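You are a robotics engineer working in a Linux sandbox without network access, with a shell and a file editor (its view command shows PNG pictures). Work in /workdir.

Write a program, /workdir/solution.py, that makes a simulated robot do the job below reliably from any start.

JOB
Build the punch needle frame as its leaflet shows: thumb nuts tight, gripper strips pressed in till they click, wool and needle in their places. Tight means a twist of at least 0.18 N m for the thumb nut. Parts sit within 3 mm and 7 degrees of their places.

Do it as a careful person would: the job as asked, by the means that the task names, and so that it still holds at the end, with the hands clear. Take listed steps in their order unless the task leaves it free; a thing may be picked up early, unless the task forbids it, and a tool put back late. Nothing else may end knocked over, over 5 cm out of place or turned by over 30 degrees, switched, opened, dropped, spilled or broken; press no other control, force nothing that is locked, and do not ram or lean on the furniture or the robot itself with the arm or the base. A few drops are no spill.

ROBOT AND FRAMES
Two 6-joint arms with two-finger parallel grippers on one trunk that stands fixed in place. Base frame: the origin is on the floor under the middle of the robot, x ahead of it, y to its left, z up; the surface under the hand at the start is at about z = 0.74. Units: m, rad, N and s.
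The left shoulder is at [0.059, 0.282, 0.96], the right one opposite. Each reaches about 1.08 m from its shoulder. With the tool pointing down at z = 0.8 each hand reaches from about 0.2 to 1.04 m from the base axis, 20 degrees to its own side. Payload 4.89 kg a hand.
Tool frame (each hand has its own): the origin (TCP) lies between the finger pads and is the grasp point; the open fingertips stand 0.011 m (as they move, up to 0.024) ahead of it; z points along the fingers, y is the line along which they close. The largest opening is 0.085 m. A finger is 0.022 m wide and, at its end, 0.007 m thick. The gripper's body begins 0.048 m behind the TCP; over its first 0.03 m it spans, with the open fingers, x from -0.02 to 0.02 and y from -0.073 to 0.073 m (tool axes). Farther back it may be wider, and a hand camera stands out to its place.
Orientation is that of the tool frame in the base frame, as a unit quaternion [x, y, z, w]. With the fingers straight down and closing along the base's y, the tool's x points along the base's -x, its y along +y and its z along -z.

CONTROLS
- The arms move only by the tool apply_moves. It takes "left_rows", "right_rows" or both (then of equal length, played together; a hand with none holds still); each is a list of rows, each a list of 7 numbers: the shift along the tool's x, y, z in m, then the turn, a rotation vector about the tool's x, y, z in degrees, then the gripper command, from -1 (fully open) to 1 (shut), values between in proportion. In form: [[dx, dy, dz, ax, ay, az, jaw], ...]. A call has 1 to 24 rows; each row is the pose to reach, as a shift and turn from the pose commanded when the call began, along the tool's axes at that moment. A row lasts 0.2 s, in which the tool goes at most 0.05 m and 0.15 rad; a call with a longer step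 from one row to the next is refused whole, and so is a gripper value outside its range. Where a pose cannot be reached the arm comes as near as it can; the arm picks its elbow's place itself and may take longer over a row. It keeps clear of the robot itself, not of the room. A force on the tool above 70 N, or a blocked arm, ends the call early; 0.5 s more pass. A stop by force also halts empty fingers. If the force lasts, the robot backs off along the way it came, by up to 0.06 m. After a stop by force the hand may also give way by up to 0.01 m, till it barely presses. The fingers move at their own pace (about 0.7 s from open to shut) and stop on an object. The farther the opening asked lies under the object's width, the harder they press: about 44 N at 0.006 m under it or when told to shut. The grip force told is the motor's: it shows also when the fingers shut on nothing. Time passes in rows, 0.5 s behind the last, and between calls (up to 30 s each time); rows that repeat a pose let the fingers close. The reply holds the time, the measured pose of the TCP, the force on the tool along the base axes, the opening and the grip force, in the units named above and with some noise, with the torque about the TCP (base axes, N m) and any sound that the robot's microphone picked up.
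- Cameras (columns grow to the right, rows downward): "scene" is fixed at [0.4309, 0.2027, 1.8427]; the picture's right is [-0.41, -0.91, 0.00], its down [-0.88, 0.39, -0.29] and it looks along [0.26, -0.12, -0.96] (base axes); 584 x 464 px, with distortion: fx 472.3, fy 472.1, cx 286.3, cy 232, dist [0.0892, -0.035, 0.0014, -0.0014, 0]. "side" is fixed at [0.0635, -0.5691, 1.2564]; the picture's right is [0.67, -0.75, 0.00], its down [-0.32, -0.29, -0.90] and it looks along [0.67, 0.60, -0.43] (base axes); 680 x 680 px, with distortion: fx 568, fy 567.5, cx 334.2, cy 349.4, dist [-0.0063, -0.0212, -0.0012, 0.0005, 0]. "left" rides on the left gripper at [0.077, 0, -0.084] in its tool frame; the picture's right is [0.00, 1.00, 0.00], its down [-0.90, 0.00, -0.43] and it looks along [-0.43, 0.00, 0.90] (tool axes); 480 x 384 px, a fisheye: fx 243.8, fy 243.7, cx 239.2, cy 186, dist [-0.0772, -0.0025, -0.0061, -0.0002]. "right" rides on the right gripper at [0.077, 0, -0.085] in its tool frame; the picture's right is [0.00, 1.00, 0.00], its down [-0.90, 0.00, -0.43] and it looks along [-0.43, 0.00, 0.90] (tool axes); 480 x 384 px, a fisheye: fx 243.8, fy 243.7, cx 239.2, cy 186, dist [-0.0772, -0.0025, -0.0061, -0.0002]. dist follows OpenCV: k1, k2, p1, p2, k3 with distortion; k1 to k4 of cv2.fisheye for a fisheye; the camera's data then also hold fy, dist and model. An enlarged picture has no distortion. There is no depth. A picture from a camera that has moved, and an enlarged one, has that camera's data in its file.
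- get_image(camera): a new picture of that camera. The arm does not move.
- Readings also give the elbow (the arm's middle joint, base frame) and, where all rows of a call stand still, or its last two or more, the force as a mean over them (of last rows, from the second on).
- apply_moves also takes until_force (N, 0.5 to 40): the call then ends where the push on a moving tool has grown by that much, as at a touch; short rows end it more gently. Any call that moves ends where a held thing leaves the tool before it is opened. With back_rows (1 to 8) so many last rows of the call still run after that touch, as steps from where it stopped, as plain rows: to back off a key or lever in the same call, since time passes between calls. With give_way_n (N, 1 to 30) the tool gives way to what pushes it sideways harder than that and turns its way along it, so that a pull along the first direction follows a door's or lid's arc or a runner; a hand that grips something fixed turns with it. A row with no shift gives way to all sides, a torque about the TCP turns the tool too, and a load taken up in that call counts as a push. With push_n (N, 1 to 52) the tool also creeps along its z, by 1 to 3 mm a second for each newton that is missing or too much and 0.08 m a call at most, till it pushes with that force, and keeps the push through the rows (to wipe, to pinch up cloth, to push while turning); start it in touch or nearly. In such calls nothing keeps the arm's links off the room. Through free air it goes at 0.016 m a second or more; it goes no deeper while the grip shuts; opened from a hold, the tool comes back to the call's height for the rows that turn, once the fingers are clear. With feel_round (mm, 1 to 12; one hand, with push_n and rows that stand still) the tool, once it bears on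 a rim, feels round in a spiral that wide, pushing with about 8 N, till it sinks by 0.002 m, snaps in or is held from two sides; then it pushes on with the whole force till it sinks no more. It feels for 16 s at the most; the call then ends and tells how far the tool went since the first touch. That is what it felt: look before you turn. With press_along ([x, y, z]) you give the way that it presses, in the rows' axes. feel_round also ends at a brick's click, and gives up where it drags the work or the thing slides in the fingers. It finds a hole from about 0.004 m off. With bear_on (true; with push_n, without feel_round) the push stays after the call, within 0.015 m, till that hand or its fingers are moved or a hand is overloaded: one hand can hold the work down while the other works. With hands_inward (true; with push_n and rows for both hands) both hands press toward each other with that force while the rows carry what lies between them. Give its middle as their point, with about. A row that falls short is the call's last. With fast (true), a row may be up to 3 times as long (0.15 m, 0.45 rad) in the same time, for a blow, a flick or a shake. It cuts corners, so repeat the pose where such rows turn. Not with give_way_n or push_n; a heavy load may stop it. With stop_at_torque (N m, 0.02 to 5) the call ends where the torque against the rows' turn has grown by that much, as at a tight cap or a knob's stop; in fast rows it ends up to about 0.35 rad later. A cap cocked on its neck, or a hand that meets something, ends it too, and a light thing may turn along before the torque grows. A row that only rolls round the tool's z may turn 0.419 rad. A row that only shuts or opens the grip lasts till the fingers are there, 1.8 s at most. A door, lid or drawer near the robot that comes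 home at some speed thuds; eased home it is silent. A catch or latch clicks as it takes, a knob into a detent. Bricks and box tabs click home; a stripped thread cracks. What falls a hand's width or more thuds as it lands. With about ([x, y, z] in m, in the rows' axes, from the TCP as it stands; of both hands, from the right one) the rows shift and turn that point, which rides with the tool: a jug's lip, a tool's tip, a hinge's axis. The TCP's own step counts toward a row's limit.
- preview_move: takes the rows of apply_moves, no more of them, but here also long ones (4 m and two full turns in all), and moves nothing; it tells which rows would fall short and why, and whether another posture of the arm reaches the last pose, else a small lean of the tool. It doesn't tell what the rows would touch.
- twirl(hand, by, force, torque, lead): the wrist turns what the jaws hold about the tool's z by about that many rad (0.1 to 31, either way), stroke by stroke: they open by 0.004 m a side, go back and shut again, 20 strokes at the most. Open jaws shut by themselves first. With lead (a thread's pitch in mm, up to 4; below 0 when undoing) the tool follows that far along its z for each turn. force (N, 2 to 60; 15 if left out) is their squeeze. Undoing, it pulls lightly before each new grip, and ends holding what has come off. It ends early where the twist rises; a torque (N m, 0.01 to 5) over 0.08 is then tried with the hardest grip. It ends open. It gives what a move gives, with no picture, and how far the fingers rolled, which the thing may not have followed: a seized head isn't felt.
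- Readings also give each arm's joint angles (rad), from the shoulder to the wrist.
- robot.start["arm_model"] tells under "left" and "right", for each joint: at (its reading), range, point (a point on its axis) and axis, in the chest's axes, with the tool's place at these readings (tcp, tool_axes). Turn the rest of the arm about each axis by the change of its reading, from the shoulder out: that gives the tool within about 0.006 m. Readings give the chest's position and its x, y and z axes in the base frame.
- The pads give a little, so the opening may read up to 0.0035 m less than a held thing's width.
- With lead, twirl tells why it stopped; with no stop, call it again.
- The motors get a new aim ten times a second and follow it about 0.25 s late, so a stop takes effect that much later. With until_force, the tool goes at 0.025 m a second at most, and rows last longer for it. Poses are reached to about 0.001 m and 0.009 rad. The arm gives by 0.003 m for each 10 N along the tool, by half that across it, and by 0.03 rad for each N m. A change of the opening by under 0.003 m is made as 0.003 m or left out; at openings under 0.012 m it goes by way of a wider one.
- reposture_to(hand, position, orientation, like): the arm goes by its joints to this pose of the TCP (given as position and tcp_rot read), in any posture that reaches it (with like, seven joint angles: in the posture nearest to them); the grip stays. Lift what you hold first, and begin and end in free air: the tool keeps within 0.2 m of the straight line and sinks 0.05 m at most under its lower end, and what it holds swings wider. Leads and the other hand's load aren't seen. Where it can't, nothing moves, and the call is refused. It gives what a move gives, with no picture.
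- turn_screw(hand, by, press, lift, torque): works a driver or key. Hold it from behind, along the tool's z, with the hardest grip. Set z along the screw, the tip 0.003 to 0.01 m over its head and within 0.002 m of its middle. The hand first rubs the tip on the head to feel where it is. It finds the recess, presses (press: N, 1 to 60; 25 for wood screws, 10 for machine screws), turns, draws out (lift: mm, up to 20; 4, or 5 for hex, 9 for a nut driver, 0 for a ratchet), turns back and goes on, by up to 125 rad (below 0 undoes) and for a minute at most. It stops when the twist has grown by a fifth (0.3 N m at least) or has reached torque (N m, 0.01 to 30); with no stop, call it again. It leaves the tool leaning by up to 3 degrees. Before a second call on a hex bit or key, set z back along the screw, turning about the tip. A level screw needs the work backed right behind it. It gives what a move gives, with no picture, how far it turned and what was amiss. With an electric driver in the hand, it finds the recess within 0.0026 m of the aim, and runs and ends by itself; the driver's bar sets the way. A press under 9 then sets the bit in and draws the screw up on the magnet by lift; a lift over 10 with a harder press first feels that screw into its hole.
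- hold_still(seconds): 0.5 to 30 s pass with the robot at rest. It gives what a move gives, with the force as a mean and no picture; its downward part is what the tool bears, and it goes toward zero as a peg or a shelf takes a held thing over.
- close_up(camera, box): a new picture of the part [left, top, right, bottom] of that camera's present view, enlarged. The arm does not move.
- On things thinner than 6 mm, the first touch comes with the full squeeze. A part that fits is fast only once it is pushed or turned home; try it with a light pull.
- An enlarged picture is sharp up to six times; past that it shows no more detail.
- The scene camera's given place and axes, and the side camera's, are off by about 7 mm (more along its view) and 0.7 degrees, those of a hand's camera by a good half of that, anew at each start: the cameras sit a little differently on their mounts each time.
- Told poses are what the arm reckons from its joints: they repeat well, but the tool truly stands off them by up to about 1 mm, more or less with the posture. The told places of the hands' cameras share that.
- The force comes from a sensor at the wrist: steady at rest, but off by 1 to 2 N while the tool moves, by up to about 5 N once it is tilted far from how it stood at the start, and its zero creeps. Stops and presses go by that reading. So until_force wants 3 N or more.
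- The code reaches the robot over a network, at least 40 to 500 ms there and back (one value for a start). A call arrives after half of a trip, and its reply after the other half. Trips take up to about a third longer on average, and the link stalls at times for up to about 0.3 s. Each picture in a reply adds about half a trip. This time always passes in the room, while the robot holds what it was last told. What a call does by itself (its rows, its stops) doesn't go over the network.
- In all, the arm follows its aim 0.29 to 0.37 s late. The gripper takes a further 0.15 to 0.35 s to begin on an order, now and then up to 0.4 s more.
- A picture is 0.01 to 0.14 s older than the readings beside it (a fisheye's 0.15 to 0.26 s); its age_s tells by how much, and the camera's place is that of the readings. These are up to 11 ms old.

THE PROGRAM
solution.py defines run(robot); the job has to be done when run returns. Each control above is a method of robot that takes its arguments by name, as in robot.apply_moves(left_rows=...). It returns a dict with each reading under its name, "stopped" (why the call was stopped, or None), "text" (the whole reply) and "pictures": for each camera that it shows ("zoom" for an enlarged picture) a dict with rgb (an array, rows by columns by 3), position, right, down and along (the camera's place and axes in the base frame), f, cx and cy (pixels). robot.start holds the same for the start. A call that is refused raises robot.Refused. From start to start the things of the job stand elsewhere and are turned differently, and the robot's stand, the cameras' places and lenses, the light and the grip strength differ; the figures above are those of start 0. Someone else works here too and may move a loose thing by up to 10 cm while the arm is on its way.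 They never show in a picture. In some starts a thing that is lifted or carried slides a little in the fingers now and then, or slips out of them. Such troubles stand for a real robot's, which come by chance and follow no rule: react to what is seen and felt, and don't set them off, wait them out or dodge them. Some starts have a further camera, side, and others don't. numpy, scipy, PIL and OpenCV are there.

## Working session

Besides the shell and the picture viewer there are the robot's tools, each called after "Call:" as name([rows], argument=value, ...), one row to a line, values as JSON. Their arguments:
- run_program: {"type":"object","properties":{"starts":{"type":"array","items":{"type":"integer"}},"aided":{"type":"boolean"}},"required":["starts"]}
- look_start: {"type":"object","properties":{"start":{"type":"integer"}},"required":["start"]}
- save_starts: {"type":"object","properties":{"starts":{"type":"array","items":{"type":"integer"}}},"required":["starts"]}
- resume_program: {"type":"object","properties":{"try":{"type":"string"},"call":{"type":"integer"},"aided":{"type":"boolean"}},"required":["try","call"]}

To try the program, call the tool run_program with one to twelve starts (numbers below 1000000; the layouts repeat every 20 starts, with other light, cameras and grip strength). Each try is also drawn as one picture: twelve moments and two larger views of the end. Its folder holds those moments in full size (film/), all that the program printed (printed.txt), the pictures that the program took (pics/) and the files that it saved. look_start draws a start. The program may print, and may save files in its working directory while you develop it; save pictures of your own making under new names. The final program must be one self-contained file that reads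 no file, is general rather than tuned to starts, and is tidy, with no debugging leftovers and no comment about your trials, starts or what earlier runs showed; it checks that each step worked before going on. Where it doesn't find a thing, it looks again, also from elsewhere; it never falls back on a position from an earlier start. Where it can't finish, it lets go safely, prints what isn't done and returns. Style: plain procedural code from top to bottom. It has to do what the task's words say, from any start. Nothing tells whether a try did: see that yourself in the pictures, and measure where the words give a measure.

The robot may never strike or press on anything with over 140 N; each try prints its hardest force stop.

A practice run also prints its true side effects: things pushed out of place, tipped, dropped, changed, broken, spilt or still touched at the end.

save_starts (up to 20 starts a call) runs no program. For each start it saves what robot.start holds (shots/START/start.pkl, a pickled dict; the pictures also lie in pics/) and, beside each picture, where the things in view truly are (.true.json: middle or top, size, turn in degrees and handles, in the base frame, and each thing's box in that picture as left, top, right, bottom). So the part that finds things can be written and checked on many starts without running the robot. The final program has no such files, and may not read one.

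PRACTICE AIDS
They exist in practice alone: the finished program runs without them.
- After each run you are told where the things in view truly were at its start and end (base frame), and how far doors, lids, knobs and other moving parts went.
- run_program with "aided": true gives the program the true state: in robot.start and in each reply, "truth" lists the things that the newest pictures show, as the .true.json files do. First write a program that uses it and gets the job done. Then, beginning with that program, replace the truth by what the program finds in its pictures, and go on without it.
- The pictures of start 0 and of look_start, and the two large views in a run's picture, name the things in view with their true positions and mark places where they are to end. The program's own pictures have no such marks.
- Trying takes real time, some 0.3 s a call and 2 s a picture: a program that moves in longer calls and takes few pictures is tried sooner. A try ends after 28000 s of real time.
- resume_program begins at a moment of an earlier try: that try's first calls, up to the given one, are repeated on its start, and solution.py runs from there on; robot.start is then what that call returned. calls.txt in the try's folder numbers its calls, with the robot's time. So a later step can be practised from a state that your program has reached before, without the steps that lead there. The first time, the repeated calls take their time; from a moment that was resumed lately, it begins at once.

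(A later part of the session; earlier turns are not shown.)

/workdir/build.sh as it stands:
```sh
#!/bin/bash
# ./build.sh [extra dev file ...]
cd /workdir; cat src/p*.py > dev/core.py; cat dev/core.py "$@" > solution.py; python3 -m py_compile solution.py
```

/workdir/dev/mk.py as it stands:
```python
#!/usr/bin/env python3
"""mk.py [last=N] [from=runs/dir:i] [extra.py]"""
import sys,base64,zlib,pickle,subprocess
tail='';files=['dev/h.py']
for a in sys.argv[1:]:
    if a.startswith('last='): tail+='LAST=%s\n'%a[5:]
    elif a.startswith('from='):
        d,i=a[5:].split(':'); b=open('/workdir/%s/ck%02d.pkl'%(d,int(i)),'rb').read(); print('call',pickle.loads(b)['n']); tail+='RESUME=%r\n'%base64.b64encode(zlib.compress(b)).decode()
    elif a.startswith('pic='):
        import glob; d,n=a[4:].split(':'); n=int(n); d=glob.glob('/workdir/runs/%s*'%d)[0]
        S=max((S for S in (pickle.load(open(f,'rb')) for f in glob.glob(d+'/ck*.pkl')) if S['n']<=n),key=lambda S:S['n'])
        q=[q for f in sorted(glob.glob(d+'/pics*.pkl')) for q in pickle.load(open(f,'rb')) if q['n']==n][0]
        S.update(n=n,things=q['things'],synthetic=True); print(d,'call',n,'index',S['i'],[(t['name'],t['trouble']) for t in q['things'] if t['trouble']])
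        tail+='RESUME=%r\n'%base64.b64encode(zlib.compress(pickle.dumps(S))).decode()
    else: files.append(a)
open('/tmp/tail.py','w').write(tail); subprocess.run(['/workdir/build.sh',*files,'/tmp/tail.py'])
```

View /tmp/s.png

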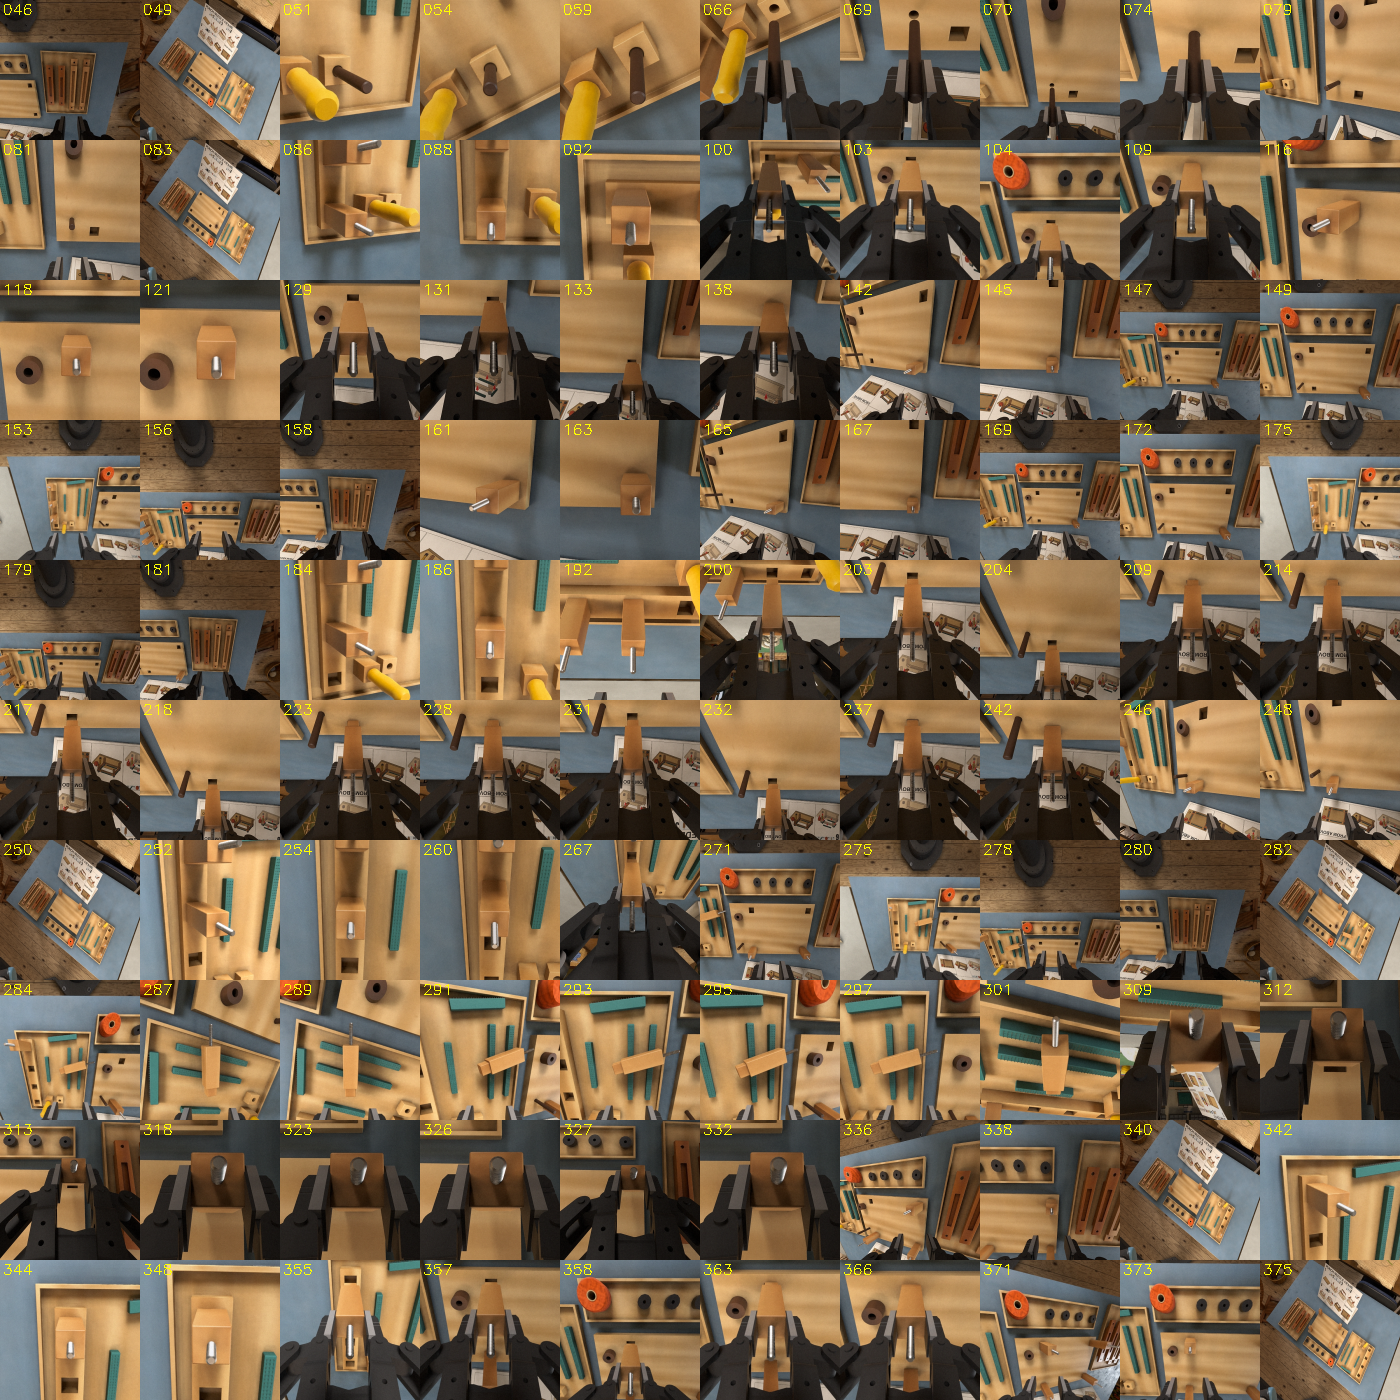

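```bash
cd /workdir; python3 dev/mk.py
```

```text
(no output)
```

Call:
run_program(starts=[153,158,159,160,161,162,163,164,174,173,178,179], aided=false)

```text
start 153: the program ran to its end; ended at 2841 s after 1316 calls; force stops 0; side effects: none; picture: runs/037_start153/film.png
truly, at the start (base frame, m): frame base middle [0.787, 0.218, 0.763], turned -91.0 degrees; frame leg middle [0.657, -0.194, 0.813], turned -91.0 degrees; frame leg middle [0.729, -0.195, 0.813], turned -91.0 degrees; frame leg middle [0.801, -0.195, 0.813], turned -91.0 degrees; frame leg middle [0.873, -0.196, 0.813], turned -91.0 degrees; long rail middle [0.718, 0.645, 0.756], turned -2.0 degrees; long rail middle [0.716, 0.587, 0.756], turned -2.0 degrees; short rail middle [0.713, 0.529, 0.756], turned -2.0 degrees; short rail middle [0.711, 0.471, 0.756], turned -2.0 degrees; wool spindle middle [0.866, -0.096, 0.791], turned -91.0 degrees; rug wool cake middle [0.6, 0.068, 0.767], turned -70.0 degrees; rug needle middle [0.866, -0.141, 0.809], turned -91.0 degrees; thumb nut middle [0.613, 0.349, 0.754], turned 103.0 degrees; thumb nut middle [0.609, 0.28, 0.754], turned -90.0 degrees; thumb nut middle [0.609, 0.222, 0.754], turned -90.0 degrees; thumb nut middle [0.608, 0.164, 0.754], turned -90.0 degrees
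truly, at the end (base frame, m): frame base middle [0.787, 0.219, 0.763], turned -91.0 degrees; frame leg middle [0.7, 0.138, 0.809], turned -94.0 degrees; frame leg middle [0.706, 0.368, 0.809], turned -94.0 degrees; frame leg middle [0.87, 0.134, 0.809], turned -94.0 degrees; frame leg middle [0.876, 0.364, 0.809], turned 177.0 degrees; long rail middle [0.703, 0.253, 0.849], turned -91.0 degrees; long rail middle [0.873, 0.25, 0.849], turned -91.0 degrees; short rail middle [0.791, 0.366, 0.849], turned -1.0 degrees; short rail middle [0.785, 0.136, 0.849], turned -1.0 degrees; wool spindle middle [0.844, 0.082, 0.787], turned -28.0 degrees; rug wool cake middle [0.844, 0.082, 0.785], turned -132.0 degrees; rug needle middle [0.724, 0.085, 0.809], turned -121.0 degrees; thumb nut middle [0.876, 0.364, 0.867], turned -5.0 degrees; thumb nut middle [0.706, 0.368, 0.867], turned -111.0 degrees; thumb nut middle [0.7, 0.138, 0.867], turned -112.0 degrees; thumb nut middle [0.87, 0.134, 0.867], turned -109.0 degrees
[52] Setback: the spindle has slipped out.
[776] Setback: the long strip does not click in.
[818] Setback: the long strip does not click in.
[888] Setback: the long strip does not click in.
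[1152] Setback: the long strip does not click in.
[1200] Setback: the long strip does not click in.
[1269] Setback: the long strip does not click in.
[1316] DONE 19 4346s

start 158: the program ran to its end; ended at 1936 s after 898 calls; force stops 0; side effects: none; picture: runs/037_start158/film.png
truly, at the start (base frame, m): frame base middle [0.749, 0.114, 0.763], turned -90.0 degrees; frame leg middle [0.595, -0.296, 0.813], turned -89.0 degrees; frame leg middle [0.667, -0.295, 0.813], turned -89.0 degrees; frame leg middle [0.739, -0.294, 0.813], turned -89.0 degrees; frame leg middle [0.811, -0.292, 0.813], turned -89.0 degrees; long rail middle [0.712, 0.536, 0.756], turned -9.0 degrees; long rail middle [0.703, 0.478, 0.756], turned -9.0 degrees; short rail middle [0.694, 0.421, 0.756], turned -9.0 degrees; short rail middle [0.685, 0.364, 0.756], turned -9.0 degrees; wool spindle middle [0.801, -0.192, 0.791], turned -89.0 degrees; rug wool cake middle [0.553, -0.004, 0.767], turned -91.0 degrees; rug needle middle [0.802, -0.237, 0.809], turned -89.0 degrees; thumb nut middle [0.558, 0.265, 0.754], turned 11.0 degrees; thumb nut middle [0.558, 0.193, 0.754], turned -91.0 degrees; thumb nut middle [0.547, 0.15, 0.754], turned 81.0 degrees; thumb nut middle [0.555, 0.077, 0.754], turned -91.0 degrees
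truly, at the end (base frame, m): frame base middle [0.749, 0.115, 0.763], turned -90.0 degrees; frame leg middle [0.663, 0.032, 0.809], turned -92.0 degrees; frame leg middle [0.664, 0.262, 0.809], turned -92.0 degrees; frame leg middle [0.834, 0.032, 0.809], turned -92.0 degrees; frame leg middle [0.834, 0.262, 0.809], turned -2.0 degrees; long rail middle [0.663, 0.147, 0.849], turned -90.0 degrees; long rail middle [0.834, 0.147, 0.849], turned -90.0 degrees; short rail middle [0.749, 0.262, 0.849], turned 0.0 degrees; short rail middle [0.749, 0.032, 0.849], turned 0.0 degrees; wool spindle middle [0.808, -0.02, 0.787], turned -120.0 degrees; rug wool cake middle [0.808, -0.021, 0.785], turned -152.0 degrees; rug needle middle [0.688, -0.02, 0.809], turned -120.0 degrees; thumb nut middle [0.834, 0.262, 0.867], turned 79.0 degrees; thumb nut middle [0.664, 0.262, 0.867], turned -138.0 degrees; thumb nut middle [0.663, 0.032, 0.867], turned 29.0 degrees; thumb nut middle [0.834, 0.032, 0.867], turned -113.0 degrees
[323] Setback: the fingers missed the short rail.
[898] DONE 19 2959s

start 159: the program ran to its end; ended at 2520 s after 1059 calls; force stops 0; side effects: none; picture: runs/037_start159/film.png
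truly, at the start (base frame, m): frame base middle [0.804, 0.163, 0.763], turned -89.0 degrees; frame leg middle [0.635, -0.238, 0.813], turned -93.0 degrees; frame leg middle [0.707, -0.242, 0.813], turned -93.0 degrees; frame leg middle [0.779, -0.245, 0.813], turned -93.0 degrees; frame leg middle [0.851, -0.249, 0.813], turned -93.0 degrees; long rail middle [0.779, 0.597, 0.756], turned -2.0 degrees; long rail middle [0.777, 0.539, 0.756], turned -2.0 degrees; short rail middle [0.775, 0.481, 0.756], turned -2.0 degrees; short rail middle [0.774, 0.423, 0.756], turned -2.0 degrees; wool spindle middle [0.848, -0.149, 0.791], turned -93.0 degrees; rug wool cake middle [0.59, 0.046, 0.767], turned 41.0 degrees; rug needle middle [0.845, -0.193, 0.809], turned -93.0 degrees; thumb nut middle [0.56, 0.246, 0.748], turned -25.0 degrees; thumb nut middle [0.616, 0.246, 0.754], turned -95.0 degrees; thumb nut middle [0.62, 0.202, 0.754], turned 96.0 degrees; thumb nut middle [0.601, 0.305, 0.754], turned 70.0 degrees
truly, at the end (base frame, m): frame base middle [0.803, 0.162, 0.763], turned -90.0 degrees; frame leg middle [0.719, 0.078, 0.809], turned -90.0 degrees; frame leg middle [0.717, 0.309, 0.809], turned -91.0 degrees; frame leg middle [0.888, 0.079, 0.809], turned -2.0 degrees; frame leg middle [0.887, 0.31, 0.809], turned 179.0 degrees; long rail middle [0.717, 0.193, 0.849], turned -90.0 degrees; long rail middle [0.888, 0.194, 0.849], turned -90.0 degrees; short rail middle [0.801, 0.309, 0.849], turned 0.0 degrees; short rail middle [0.804, 0.079, 0.849], turned 0.0 degrees; wool spindle middle [0.863, 0.027, 0.787], turned -30.0 degrees; rug wool cake middle [0.863, 0.027, 0.785], turned -18.0 degrees; rug needle middle [0.744, 0.027, 0.809], turned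 -30.0 degrees; thumb nut middle [0.719, 0.078, 0.867], turned -67.0 degrees; thumb nut middle [0.887, 0.31, 0.867], turned -52.0 degrees; thumb nut middle [0.888, 0.079, 0.867], turned 80.0 degrees; thumb nut middle [0.717, 0.309, 0.867], turned 54.0 degrees
[290] Setback: the fingers met something on their way to the short rail.
[788] Setback: the long strip does not click in.
[859] Setback: the long strip does not click in.
[1059] DONE 19 3759s

start 160: the program ran to its end; ended at 2142 s after 887 calls; force stops 0; side effects: none; picture: runs/037_start160/film.png
truly, at the start (base frame, m): frame base middle [0.799, 0.06, 0.763], turned -88.0 degrees; frame leg middle [0.61, -0.349, 0.813], turned -90.0 degrees; frame leg middle [0.682, -0.349, 0.813], turned -90.0 degrees; frame leg middle [0.754, -0.348, 0.813], turned -90.0 degrees; frame leg middle [0.826, -0.348, 0.813], turned -90.0 degrees; long rail middle [0.754, 0.491, 0.756], turned -11.0 degrees; long rail middle [0.743, 0.434, 0.756], turned -11.0 degrees; short rail middle [0.721, 0.389, 0.756], turned 166.0 degrees; short rail middle [0.721, 0.321, 0.756], turned -11.0 degrees; wool spindle middle [0.818, -0.248, 0.791], turned -90.0 degrees; rug wool cake middle [0.609, -0.042, 0.767], turned -59.0 degrees; rug needle middle [0.818, -0.293, 0.809], turned -90.0 degrees; thumb nut middle [0.623, 0.197, 0.754], turned -94.0 degrees; thumb nut middle [0.561, 0.1, 0.748], turned 41.0 degrees; thumb nut middle [0.638, 0.106, 0.754], turned 159.0 degrees; thumb nut middle [0.612, 0.024, 0.754], turned -94.0 degrees
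truly, at the end (base frame, m): frame base middle [0.799, 0.06, 0.763], turned -88.0 degrees; frame leg middle [0.717, -0.027, 0.809], turned -90.0 degrees; frame leg middle [0.708, 0.203, 0.809], turned -90.0 degrees; frame leg middle [0.887, -0.02, 0.809], turned -90.0 degrees; frame leg middle [0.878, 0.21, 0.809], turned 0.0 degrees; long rail middle [0.712, 0.088, 0.849], turned -88.0 degrees; long rail middle [0.883, 0.096, 0.849], turned -88.0 degrees; short rail middle [0.793, 0.207, 0.849], turned -178.0 degrees; short rail middle [0.801, -0.023, 0.849], turned 2.0 degrees; wool spindle middle [0.864, -0.073, 0.787], turned -147.0 degrees; rug wool cake middle [0.865, -0.072, 0.785], turned -177.0 degrees; rug needle middle [0.744, -0.078, 0.809], turned -118.0 degrees; thumb nut middle [0.878, 0.21, 0.867], turned -173.0 degrees; thumb nut middle [0.717, -0.027, 0.867], turned -5.0 degrees; thumb nut middle [0.708, 0.203, 0.867], turned 143.0 degrees; thumb nut middle [0.887, -0.02, 0.867], turned -118.0 degrees
[677] Setback: the long strip has slipped out.
[887] DONE 19 3363s

start 161: the program ran to its end; ended at 2203 s after 903 calls; force stops 0; side effects: none; picture: runs/037_start161/film.png
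truly, at the start (base frame, m): frame base middle [0.757, 0.162, 0.763], turned -91.0 degrees; frame leg middle [0.595, -0.271, 0.813], turned -83.0 degrees; frame leg middle [0.667, -0.262, 0.813], turned -83.0 degrees; frame leg middle [0.738, -0.253, 0.813], turned -83.0 degrees; frame leg middle [0.81, -0.245, 0.813], turned -83.0 degrees; long rail middle [0.721, 0.601, 0.756], turned -10.0 degrees; long rail middle [0.711, 0.544, 0.756], turned -10.0 degrees; short rail middle [0.701, 0.487, 0.756], turned -10.0 degrees; short rail middle [0.691, 0.43, 0.756], turned -10.0 degrees; wool spindle middle [0.79, -0.146, 0.791], turned -83.0 degrees; rug wool cake middle [0.543, 0.056, 0.767], turned -98.0 degrees; rug needle middle [0.795, -0.191, 0.809], turned -83.0 degrees; thumb nut middle [0.565, 0.325, 0.754], turned 10.0 degrees; thumb nut middle [0.564, 0.262, 0.754], turned -10.0 degrees; thumb nut middle [0.587, 0.21, 0.754], turned 118.0 degrees; thumb nut middle [0.555, 0.136, 0.754], turned -98.0 degrees
truly, at the end (base frame, m): frame base middle [0.756, 0.162, 0.763], turned -91.0 degrees; frame leg middle [0.671, 0.079, 0.809], turned -92.0 degrees; frame leg middle [0.673, 0.31, 0.809], turned -3.0 degrees; frame leg middle [0.84, 0.078, 0.809], turned -92.0 degrees; frame leg middle [0.843, 0.308, 0.809], turned -2.0 degrees; long rail middle [0.672, 0.195, 0.849], turned -91.0 degrees; long rail middle [0.842, 0.192, 0.849], turned -90.0 degrees; short rail middle [0.758, 0.309, 0.849], turned -1.0 degrees; short rail middle [0.756, 0.078, 0.849], turned 0.0 degrees; wool spindle middle [0.815, 0.026, 0.787], turned -121.0 degrees; rug wool cake middle [0.815, 0.026, 0.785], turned -159.0 degrees; rug needle middle [0.695, 0.027, 0.809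], turned -121.0 degrees; thumb nut middle [0.673, 0.31, 0.867], turned -7.0 degrees; thumb nut middle [0.671, 0.079, 0.867], turned -60.0 degrees; thumb nut middle [0.843, 0.308, 0.867], turned 101.0 degrees; thumb nut middle [0.84, 0.078, 0.867], turned -98.0 degrees
[113] Setback: the leg has slipped out.
[203] Setback: the leg has slipped out.
[327] Setback: the short rail has slipped out.
[903] DONE 19 3283s

start 162: the program ran to its end; ended at 2211 s after 934 calls; force stops 0; side effects: none; picture: runs/037_start162/film.png
truly, at the start (base frame, m): frame base middle [0.749, 0.208, 0.763], turned -93.0 degrees; frame leg middle [0.574, -0.195, 0.813], turned -90.0 degrees; frame leg middle [0.646, -0.195, 0.813], turned -90.0 degrees; frame leg middle [0.718, -0.195, 0.813], turned -90.0 degrees; frame leg middle [0.79, -0.195, 0.813], turned -90.0 degrees; long rail middle [0.708, 0.662, 0.756], turned -12.0 degrees; long rail middle [0.696, 0.605, 0.756], turned -12.0 degrees; short rail middle [0.684, 0.548, 0.756], turned -12.0 degrees; short rail middle [0.697, 0.484, 0.756], turned -15.0 degrees; wool spindle middle [0.782, -0.095, 0.791], turned -90.0 degrees; rug wool cake middle [0.551, 0.092, 0.767], turned -87.0 degrees; rug needle middle [0.782, -0.14, 0.809], turned -90.0 degrees; thumb nut middle [0.548, 0.345, 0.754], turned 141.0 degrees; thumb nut middle [0.539, 0.288, 0.754], turned -87.0 degrees; thumb nut middle [0.534, 0.245, 0.754], turned -166.0 degrees; thumb nut middle [0.546, 0.172, 0.754], turned -87.0 degrees
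truly, at the end (base frame, m): frame base middle [0.749, 0.208, 0.763], turned -93.0 degrees; frame leg middle [0.659, 0.13, 0.809], turned -95.0 degrees; frame leg middle [0.672, 0.36, 0.809], turned -94.0 degrees; frame leg middle [0.829, 0.121, 0.809], turned -95.0 degrees; frame leg middle [0.842, 0.351, 0.809], turned -5.0 degrees; long rail middle [0.665, 0.245, 0.849], turned -93.0 degrees; long rail middle [0.836, 0.236, 0.849], turned -93.0 degrees; short rail middle [0.756, 0.355, 0.849], turned -3.0 degrees; short rail middle [0.744, 0.126, 0.849], turned -3.0 degrees; wool spindle middle [0.801, 0.07, 0.787], turned -33.0 degrees; rug wool cake middle [0.802, 0.07, 0.785], turned -150.0 degrees; rug needle middle [0.681, 0.077, 0.809], turned 19.0 degrees; thumb nut middle [0.842, 0.351, 0.867], turned 118.0 degrees; thumb nut middle [0.672, 0.36, 0.867], turned -167.0 degrees; thumb nut middle [0.659, 0.13, 0.867], turned 172.0 degrees; thumb nut middle [0.829, 0.121, 0.867], turned -108.0 degrees
[726] Setback: the short strip has slipped out.
[863] Setback: the needle has slipped out.
[892] Setback: the needle has slipped out.
[934] DONE 19 3214s

start 163: the program ran to its end; ended at 2060 s after 911 calls; force stops 0; side effects: none; picture: runs/037_start163/film.png
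truly, at the start (base frame, m): frame base middle [0.664, 0.203, 0.763], turned -90.0 degrees; frame leg middle [0.495, -0.211, 0.813], turned -87.0 degrees; frame leg middle [0.567, -0.208, 0.813], turned -87.0 degrees; frame leg middle [0.638, -0.205, 0.813], turned -87.0 degrees; frame leg middle [0.71, -0.202, 0.813], turned -87.0 degrees; long rail middle [0.623, 0.611, 0.756], turned 1.0 degrees; long rail middle [0.624, 0.553, 0.756], turned 1.0 degrees; short rail middle [0.625, 0.495, 0.756], turned 1.0 degrees; short rail middle [0.657, 0.441, 0.756], turned 0.0 degrees; wool spindle middle [0.698, -0.102, 0.791], turned -87.0 degrees; rug wool cake middle [0.466, 0.085, 0.767], turned -92.0 degrees; rug needle middle [0.7, -0.147, 0.809], turned -87.0 degrees; thumb nut middle [0.472, 0.34, 0.754], turned -92.0 degrees; thumb nut middle [0.471, 0.282, 0.754], turned -92.0 degrees; thumb nut middle [0.489, 0.234, 0.754], turned -135.0 degrees; thumb nut middle [0.484, 0.155, 0.754], turned 98.0 degrees
truly, at the end (base frame, m): frame base middle [0.665, 0.203, 0.763], turned -90.0 degrees; frame leg middle [0.579, 0.121, 0.809], turned -93.0 degrees; frame leg middle [0.581, 0.35, 0.809], turned -93.0 degrees; frame leg middle [0.749, 0.119, 0.809], turned -93.0 degrees; frame leg middle [0.751, 0.349, 0.809], turned -2.0 degrees; long rail middle [0.579, 0.235, 0.849], turned -91.0 degrees; long rail middle [0.75, 0.234, 0.849], turned -90.0 degrees; short rail middle [0.665, 0.35, 0.849], turned -1.0 degrees; short rail middle [0.664, 0.12, 0.849], turned 0.0 degrees; wool spindle middle [0.724, 0.068, 0.787], turned -60.0 degrees; rug wool cake middle [0.723, 0.067, 0.785], turned -153.0 degrees; rug needle middle [0.604, 0.068, 0.809], turned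 -99.0 degrees; thumb nut middle [0.751, 0.349, 0.867], turned -115.0 degrees; thumb nut middle [0.581, 0.35, 0.867], turned -114.0 degrees; thumb nut middle [0.579, 0.121, 0.867], turned 173.0 degrees; thumb nut middle [0.749, 0.119, 0.867], turned 79.0 degrees
[682] Setback: the long strip does not click in.
[911] DONE 19 3160s

start 164: the program ran to its end; ended at 2189 s after 973 calls; force stops 0; side effects: none; picture: runs/037_start164/film.png
truly, at the start (base frame, m): frame base middle [0.698, 0.014, 0.763], turned -91.0 degrees; frame leg middle [0.528, -0.396, 0.813], turned -90.0 degrees; frame leg middle [0.6, -0.396, 0.813], turned -90.0 degrees; frame leg middle [0.672, -0.395, 0.813], turned -90.0 degrees; frame leg middle [0.744, -0.395, 0.813], turned -90.0 degrees; long rail middle [0.648, 0.433, 0.756], turned 5.0 degrees; long rail middle [0.653, 0.375, 0.756], turned 5.0 degrees; short rail middle [0.658, 0.318, 0.756], turned 5.0 degrees; short rail middle [0.663, 0.26, 0.756], turned 5.0 degrees; wool spindle middle [0.735, -0.295, 0.791], turned -90.0 degrees; rug wool cake middle [0.511, -0.098, 0.767], turned -91.0 degrees; rug needle middle [0.735, -0.34, 0.809], turned -90.0 degrees; thumb nut middle [0.457, 0.107, 0.748], turned 43.0 degrees; thumb nut middle [0.515, 0.099, 0.754], turned -91.0 degrees; thumb nut middle [0.513, 0.041, 0.754], turned -91.0 degrees; thumb nut middle [0.512, -0.017, 0.754], turned -91.0 degrees
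truly, at the end (base frame, m): frame base middle [0.699, 0.012, 0.763], turned -91.0 degrees; frame leg middle [0.612, -0.069, 0.809], turned -94.0 degrees; frame leg middle [0.617, 0.161, 0.809], turned -93.0 degrees; frame leg middle [0.782, -0.073, 0.809], turned -93.0 degrees; frame leg middle [0.787, 0.157, 0.809], turned -3.0 degrees; long rail middle [0.614, 0.046, 0.849], turned -91.0 degrees; long rail middle [0.784, 0.042, 0.849], turned -92.0 degrees; short rail middle [0.702, 0.159, 0.849], turned -1.0 degrees; short rail middle [0.696, -0.071, 0.849], turned -1.0 degrees; wool spindle middle [0.755, -0.125, 0.787], turned -31.0 degrees; rug wool cake middle [0.756, -0.124, 0.785], turned -152.0 degrees; rug needle middle [0.636, -0.122, 0.809], turned -121.0 degrees; thumb nut middle [0.612, -0.069, 0.867], turned -9.0 degrees; thumb nut middle [0.787, 0.157, 0.867], turned -81.0 degrees; thumb nut middle [0.617, 0.161, 0.867], turned -112.0 degrees; thumb nut middle [0.782, -0.073, 0.867], turned -112.0 degrees
[762] Setback: the short strip has slipped out.
[862] Setback: the short strip does not click in.
[973] DONE 19 3461s

start 174: the program ran to its end; ended at 2248 s after 1000 calls; force stops 0; side effects: none; picture: runs/037_start174/film.png
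truly, at the start (base frame, m): frame base middle [0.856, 0.161, 0.763], turned -91.0 degrees; frame leg middle [0.674, -0.284, 0.813], turned -80.0 degrees; frame leg middle [0.745, -0.272, 0.813], turned -80.0 degrees; frame leg middle [0.816, -0.259, 0.813], turned -80.0 degrees; frame leg middle [0.886, -0.247, 0.813], turned -80.0 degrees; long rail middle [0.746, 0.59, 0.756], turned 1.0 degrees; long rail middle [0.747, 0.532, 0.756], turned 1.0 degrees; short rail middle [0.748, 0.474, 0.756], turned 1.0 degrees; short rail middle [0.749, 0.416, 0.756], turned 1.0 degrees; wool spindle middle [0.862, -0.15, 0.791], turned -80.0 degrees; rug wool cake middle [0.665, 0.038, 0.767], turned -92.0 degrees; rug needle middle [0.869, -0.194, 0.809], turned -80.0 degrees; thumb nut middle [0.618, 0.295, 0.748], turned 72.0 degrees; thumb nut middle [0.673, 0.235, 0.754], turned -92.0 degrees; thumb nut middle [0.671, 0.177, 0.754], turned -92.0 degrees; thumb nut middle [0.669, 0.119, 0.754], turned -92.0 degrees
truly, at the end (base frame, m): frame base middle [0.856, 0.161, 0.763], turned -91.0 degrees; frame leg middle [0.77, 0.079, 0.809], turned -92.0 degrees; frame leg middle [0.772, 0.309, 0.809], turned -3.0 degrees; frame leg middle [0.94, 0.077, 0.809], turned -3.0 degrees; frame leg middle [0.942, 0.307, 0.809], turned -3.0 degrees; long rail middle [0.772, 0.194, 0.849], turned -90.0 degrees; long rail middle [0.942, 0.192, 0.849], turned -91.0 degrees; short rail middle [0.857, 0.308, 0.849], turned -1.0 degrees; short rail middle [0.856, 0.078, 0.849], turned 0.0 degrees; wool spindle middle [0.914, 0.025, 0.788], turned 125.0 degrees; rug wool cake middle [0.912, 0.025, 0.785], turned -63.0 degrees; rug needle middle [0.795, 0.027, 0.809], turned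 -118.0 degrees; thumb nut middle [0.772, 0.309, 0.867], turned 56.0 degrees; thumb nut middle [0.942, 0.307, 0.867], turned -114.0 degrees; thumb nut middle [0.77, 0.079, 0.867], turned -112.0 degrees; thumb nut middle [0.94, 0.077, 0.867], turned -110.0 degrees
[849] Setback: the short strip does not click in.
[1000] DONE 19 3511s

start 173: the program ran to its end; ended at 2534 s after 1035 calls; force stops 0; side effects: none; picture: runs/037_start173/film.png
truly, at the start (base frame, m): frame base middle [0.787, 0.218, 0.763], turned -91.0 degrees; frame leg middle [0.657, -0.194, 0.813], turned -91.0 degrees; frame leg middle [0.729, -0.195, 0.813], turned -91.0 degrees; frame leg middle [0.801, -0.195, 0.813], turned -91.0 degrees; frame leg middle [0.873, -0.196, 0.813], turned -91.0 degrees; long rail middle [0.718, 0.645, 0.756], turned -2.0 degrees; long rail middle [0.716, 0.587, 0.756], turned -2.0 degrees; short rail middle [0.713, 0.529, 0.756], turned -2.0 degrees; short rail middle [0.711, 0.471, 0.756], turned -2.0 degrees; wool spindle middle [0.866, -0.096, 0.791], turned -91.0 degrees; rug wool cake middle [0.6, 0.068, 0.767], turned -70.0 degrees; rug needle middle [0.866, -0.141, 0.809], turned -91.0 degrees; thumb nut middle [0.613, 0.349, 0.754], turned 103.0 degrees; thumb nut middle [0.609, 0.28, 0.754], turned -90.0 degrees; thumb nut middle [0.609, 0.222, 0.754], turned -90.0 degrees; thumb nut middle [0.608, 0.164, 0.754], turned -90.0 degrees
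truly, at the end (base frame, m): frame base middle [0.79, 0.218, 0.763], turned -91.0 degrees; frame leg middle [0.703, 0.136, 0.809], turned -93.0 degrees; frame leg middle [0.707, 0.366, 0.809], turned -93.0 degrees; frame leg middle [0.873, 0.134, 0.809], turned -3.0 degrees; frame leg middle [0.877, 0.364, 0.809], turned 177.0 degrees; long rail middle [0.705, 0.251, 0.849], turned -91.0 degrees; long rail middle [0.875, 0.249, 0.849], turned -91.0 degrees; short rail middle [0.791, 0.365, 0.849], turned -1.0 degrees; short rail middle [0.788, 0.135, 0.849], turned -1.0 degrees; wool spindle middle [0.847, 0.082, 0.787], turned -61.0 degrees; rug wool cake middle [0.848, 0.083, 0.785], turned -131.0 degrees; rug needle middle [0.728, 0.084, 0.809], turned -121.0 degrees; thumb nut middle [0.877, 0.364, 0.867], turned -5.0 degrees; thumb nut middle [0.707, 0.366, 0.867], turned -112.0 degrees; thumb nut middle [0.703, 0.136, 0.867], turned -113.0 degrees; thumb nut middle [0.873, 0.134, 0.867], turned -111.0 degrees
[708] Setback: the long strip does not click in.
[778] Setback: the long strip does not click in.
[1035] DONE 19 3683s

start 178: the program ran to its end; ended at 2162 s after 881 calls; force stops 0; side effects: none; picture: runs/037_start178/film.png
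truly, at the start (base frame, m): frame base middle [0.749, 0.114, 0.763], turned -90.0 degrees; frame leg middle [0.595, -0.296, 0.813], turned -89.0 degrees; frame leg middle [0.667, -0.295, 0.813], turned -89.0 degrees; frame leg middle [0.739, -0.294, 0.813], turned -89.0 degrees; frame leg middle [0.811, -0.292, 0.813], turned -89.0 degrees; long rail middle [0.712, 0.536, 0.756], turned -9.0 degrees; long rail middle [0.703, 0.478, 0.756], turned -9.0 degrees; short rail middle [0.694, 0.421, 0.756], turned -9.0 degrees; short rail middle [0.685, 0.364, 0.756], turned -9.0 degrees; wool spindle middle [0.801, -0.192, 0.791], turned -89.0 degrees; rug wool cake middle [0.553, -0.004, 0.767], turned -91.0 degrees; rug needle middle [0.802, -0.237, 0.809], turned -89.0 degrees; thumb nut middle [0.558, 0.265, 0.754], turned 11.0 degrees; thumb nut middle [0.558, 0.193, 0.754], turned -91.0 degrees; thumb nut middle [0.547, 0.15, 0.754], turned 81.0 degrees; thumb nut middle [0.555, 0.077, 0.754], turned -91.0 degrees
truly, at the end (base frame, m): frame base middle [0.748, 0.114, 0.763], turned -90.0 degrees; frame leg middle [0.663, 0.03, 0.809], turned -91.0 degrees; frame leg middle [0.662, 0.261, 0.809], turned -92.0 degrees; frame leg middle [0.833, 0.031, 0.809], turned -92.0 degrees; frame leg middle [0.833, 0.261, 0.809], turned -2.0 degrees; long rail middle [0.663, 0.146, 0.849], turned -90.0 degrees; long rail middle [0.833, 0.147, 0.849], turned -90.0 degrees; short rail middle [0.748, 0.262, 0.849], turned 0.0 degrees; short rail middle [0.748, 0.032, 0.849], turned 0.0 degrees; wool spindle middle [0.808, -0.021, 0.787], turned -120.0 degrees; rug wool cake middle [0.808, -0.021, 0.785], turned -152.0 degrees; rug needle middle [0.688, -0.022, 0.809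], turned -120.0 degrees; thumb nut middle [0.833, 0.261, 0.867], turned 81.0 degrees; thumb nut middle [0.662, 0.261, 0.867], turned -145.0 degrees; thumb nut middle [0.663, 0.03, 0.867], turned 28.0 degrees; thumb nut middle [0.833, 0.031, 0.867], turned -114.0 degrees
[881] DONE 19 3252s

start 179: the program did not end by itself; ended at 97 s after 34 calls; force stops 0; side effects: none; picture: runs/037_start179/film.png
truly, at the start (base frame, m): frame base middle [0.804, 0.163, 0.763], turned -89.0 degrees; frame leg middle [0.635, -0.238, 0.813], turned -93.0 degrees; frame leg middle [0.707, -0.242, 0.813], turned -93.0 degrees; frame leg middle [0.779, -0.245, 0.813], turned -93.0 degrees; frame leg middle [0.851, -0.249, 0.813], turned -93.0 degrees; long rail middle [0.779, 0.597, 0.756], turned -2.0 degrees; long rail middle [0.777, 0.539, 0.756], turned -2.0 degrees; short rail middle [0.775, 0.481, 0.756], turned -2.0 degrees; short rail middle [0.774, 0.423, 0.756], turned -2.0 degrees; wool spindle middle [0.848, -0.149, 0.791], turned -93.0 degrees; rug wool cake middle [0.59, 0.046, 0.767], turned 41.0 degrees; rug needle middle [0.845, -0.193, 0.809], turned -93.0 degrees; thumb nut middle [0.56, 0.246, 0.748], turned -25.0 degrees; thumb nut middle [0.616, 0.246, 0.754], turned -95.0 degrees; thumb nut middle [0.62, 0.202, 0.754], turned 96.0 degrees; thumb nut middle [0.601, 0.305, 0.754], turned 70.0 degrees
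truly, at the end (base frame, m): frame base middle [0.804, 0.163, 0.763], turned -89.0 degrees; frame leg middle [0.635, -0.238, 0.813], turned -93.0 degrees; frame leg middle [0.707, -0.242, 0.813], turned -93.0 degrees; frame leg middle [0.779, -0.245, 0.813], turned -93.0 degrees; frame leg middle [0.851, -0.249, 0.813], turned -93.0 degrees; long rail middle [0.779, 0.597, 0.756], turned -2.0 degrees; long rail middle [0.777, 0.539, 0.756], turned -2.0 degrees; short rail middle [0.775, 0.481, 0.756], turned -2.0 degrees; short rail middle [0.774, 0.423, 0.756], turned -2.0 degrees; wool spindle middle [0.848, -0.149, 0.791], turned -93.0 degrees; rug wool cake middle [0.59, 0.046, 0.767], turned 41.0 degrees; rug needle middle [0.845, -0.193, 0.809], turned -93.0 degrees; thumb nut middle [0.56, 0.246, 0.748], turned -25.0 degrees; thumb nut middle [0.616, 0.246, 0.754], turned -95.0 degrees; thumb nut middle [0.62, 0.202, 0.754], turned 96.0 degrees; thumb nut middle [0.601, 0.305, 0.754], turned 70.0 degrees
```

```bash
cd /workdir; cp final_a.py solution.py; cat runs/037_start179/printed.txt; cat runs/037_start179/log.txt | cut -c1-200 | tail -40; tail -5 runs/037_start179/calls.txt; ls runs/037_start179
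```

```text
[6]   leaflet 560 [ -0. 130.] 0.000
[26]   leaflet 480 [-55. 155.] 0.000
30 86.8 s apply_moves
31 86.9 s close_up
32 92.9 s apply_moves
33 96.5 s apply_moves
34 96.7 s close_up
calls.txt
film
film.png
log.txt
pics
printed.txt
solution.py
```

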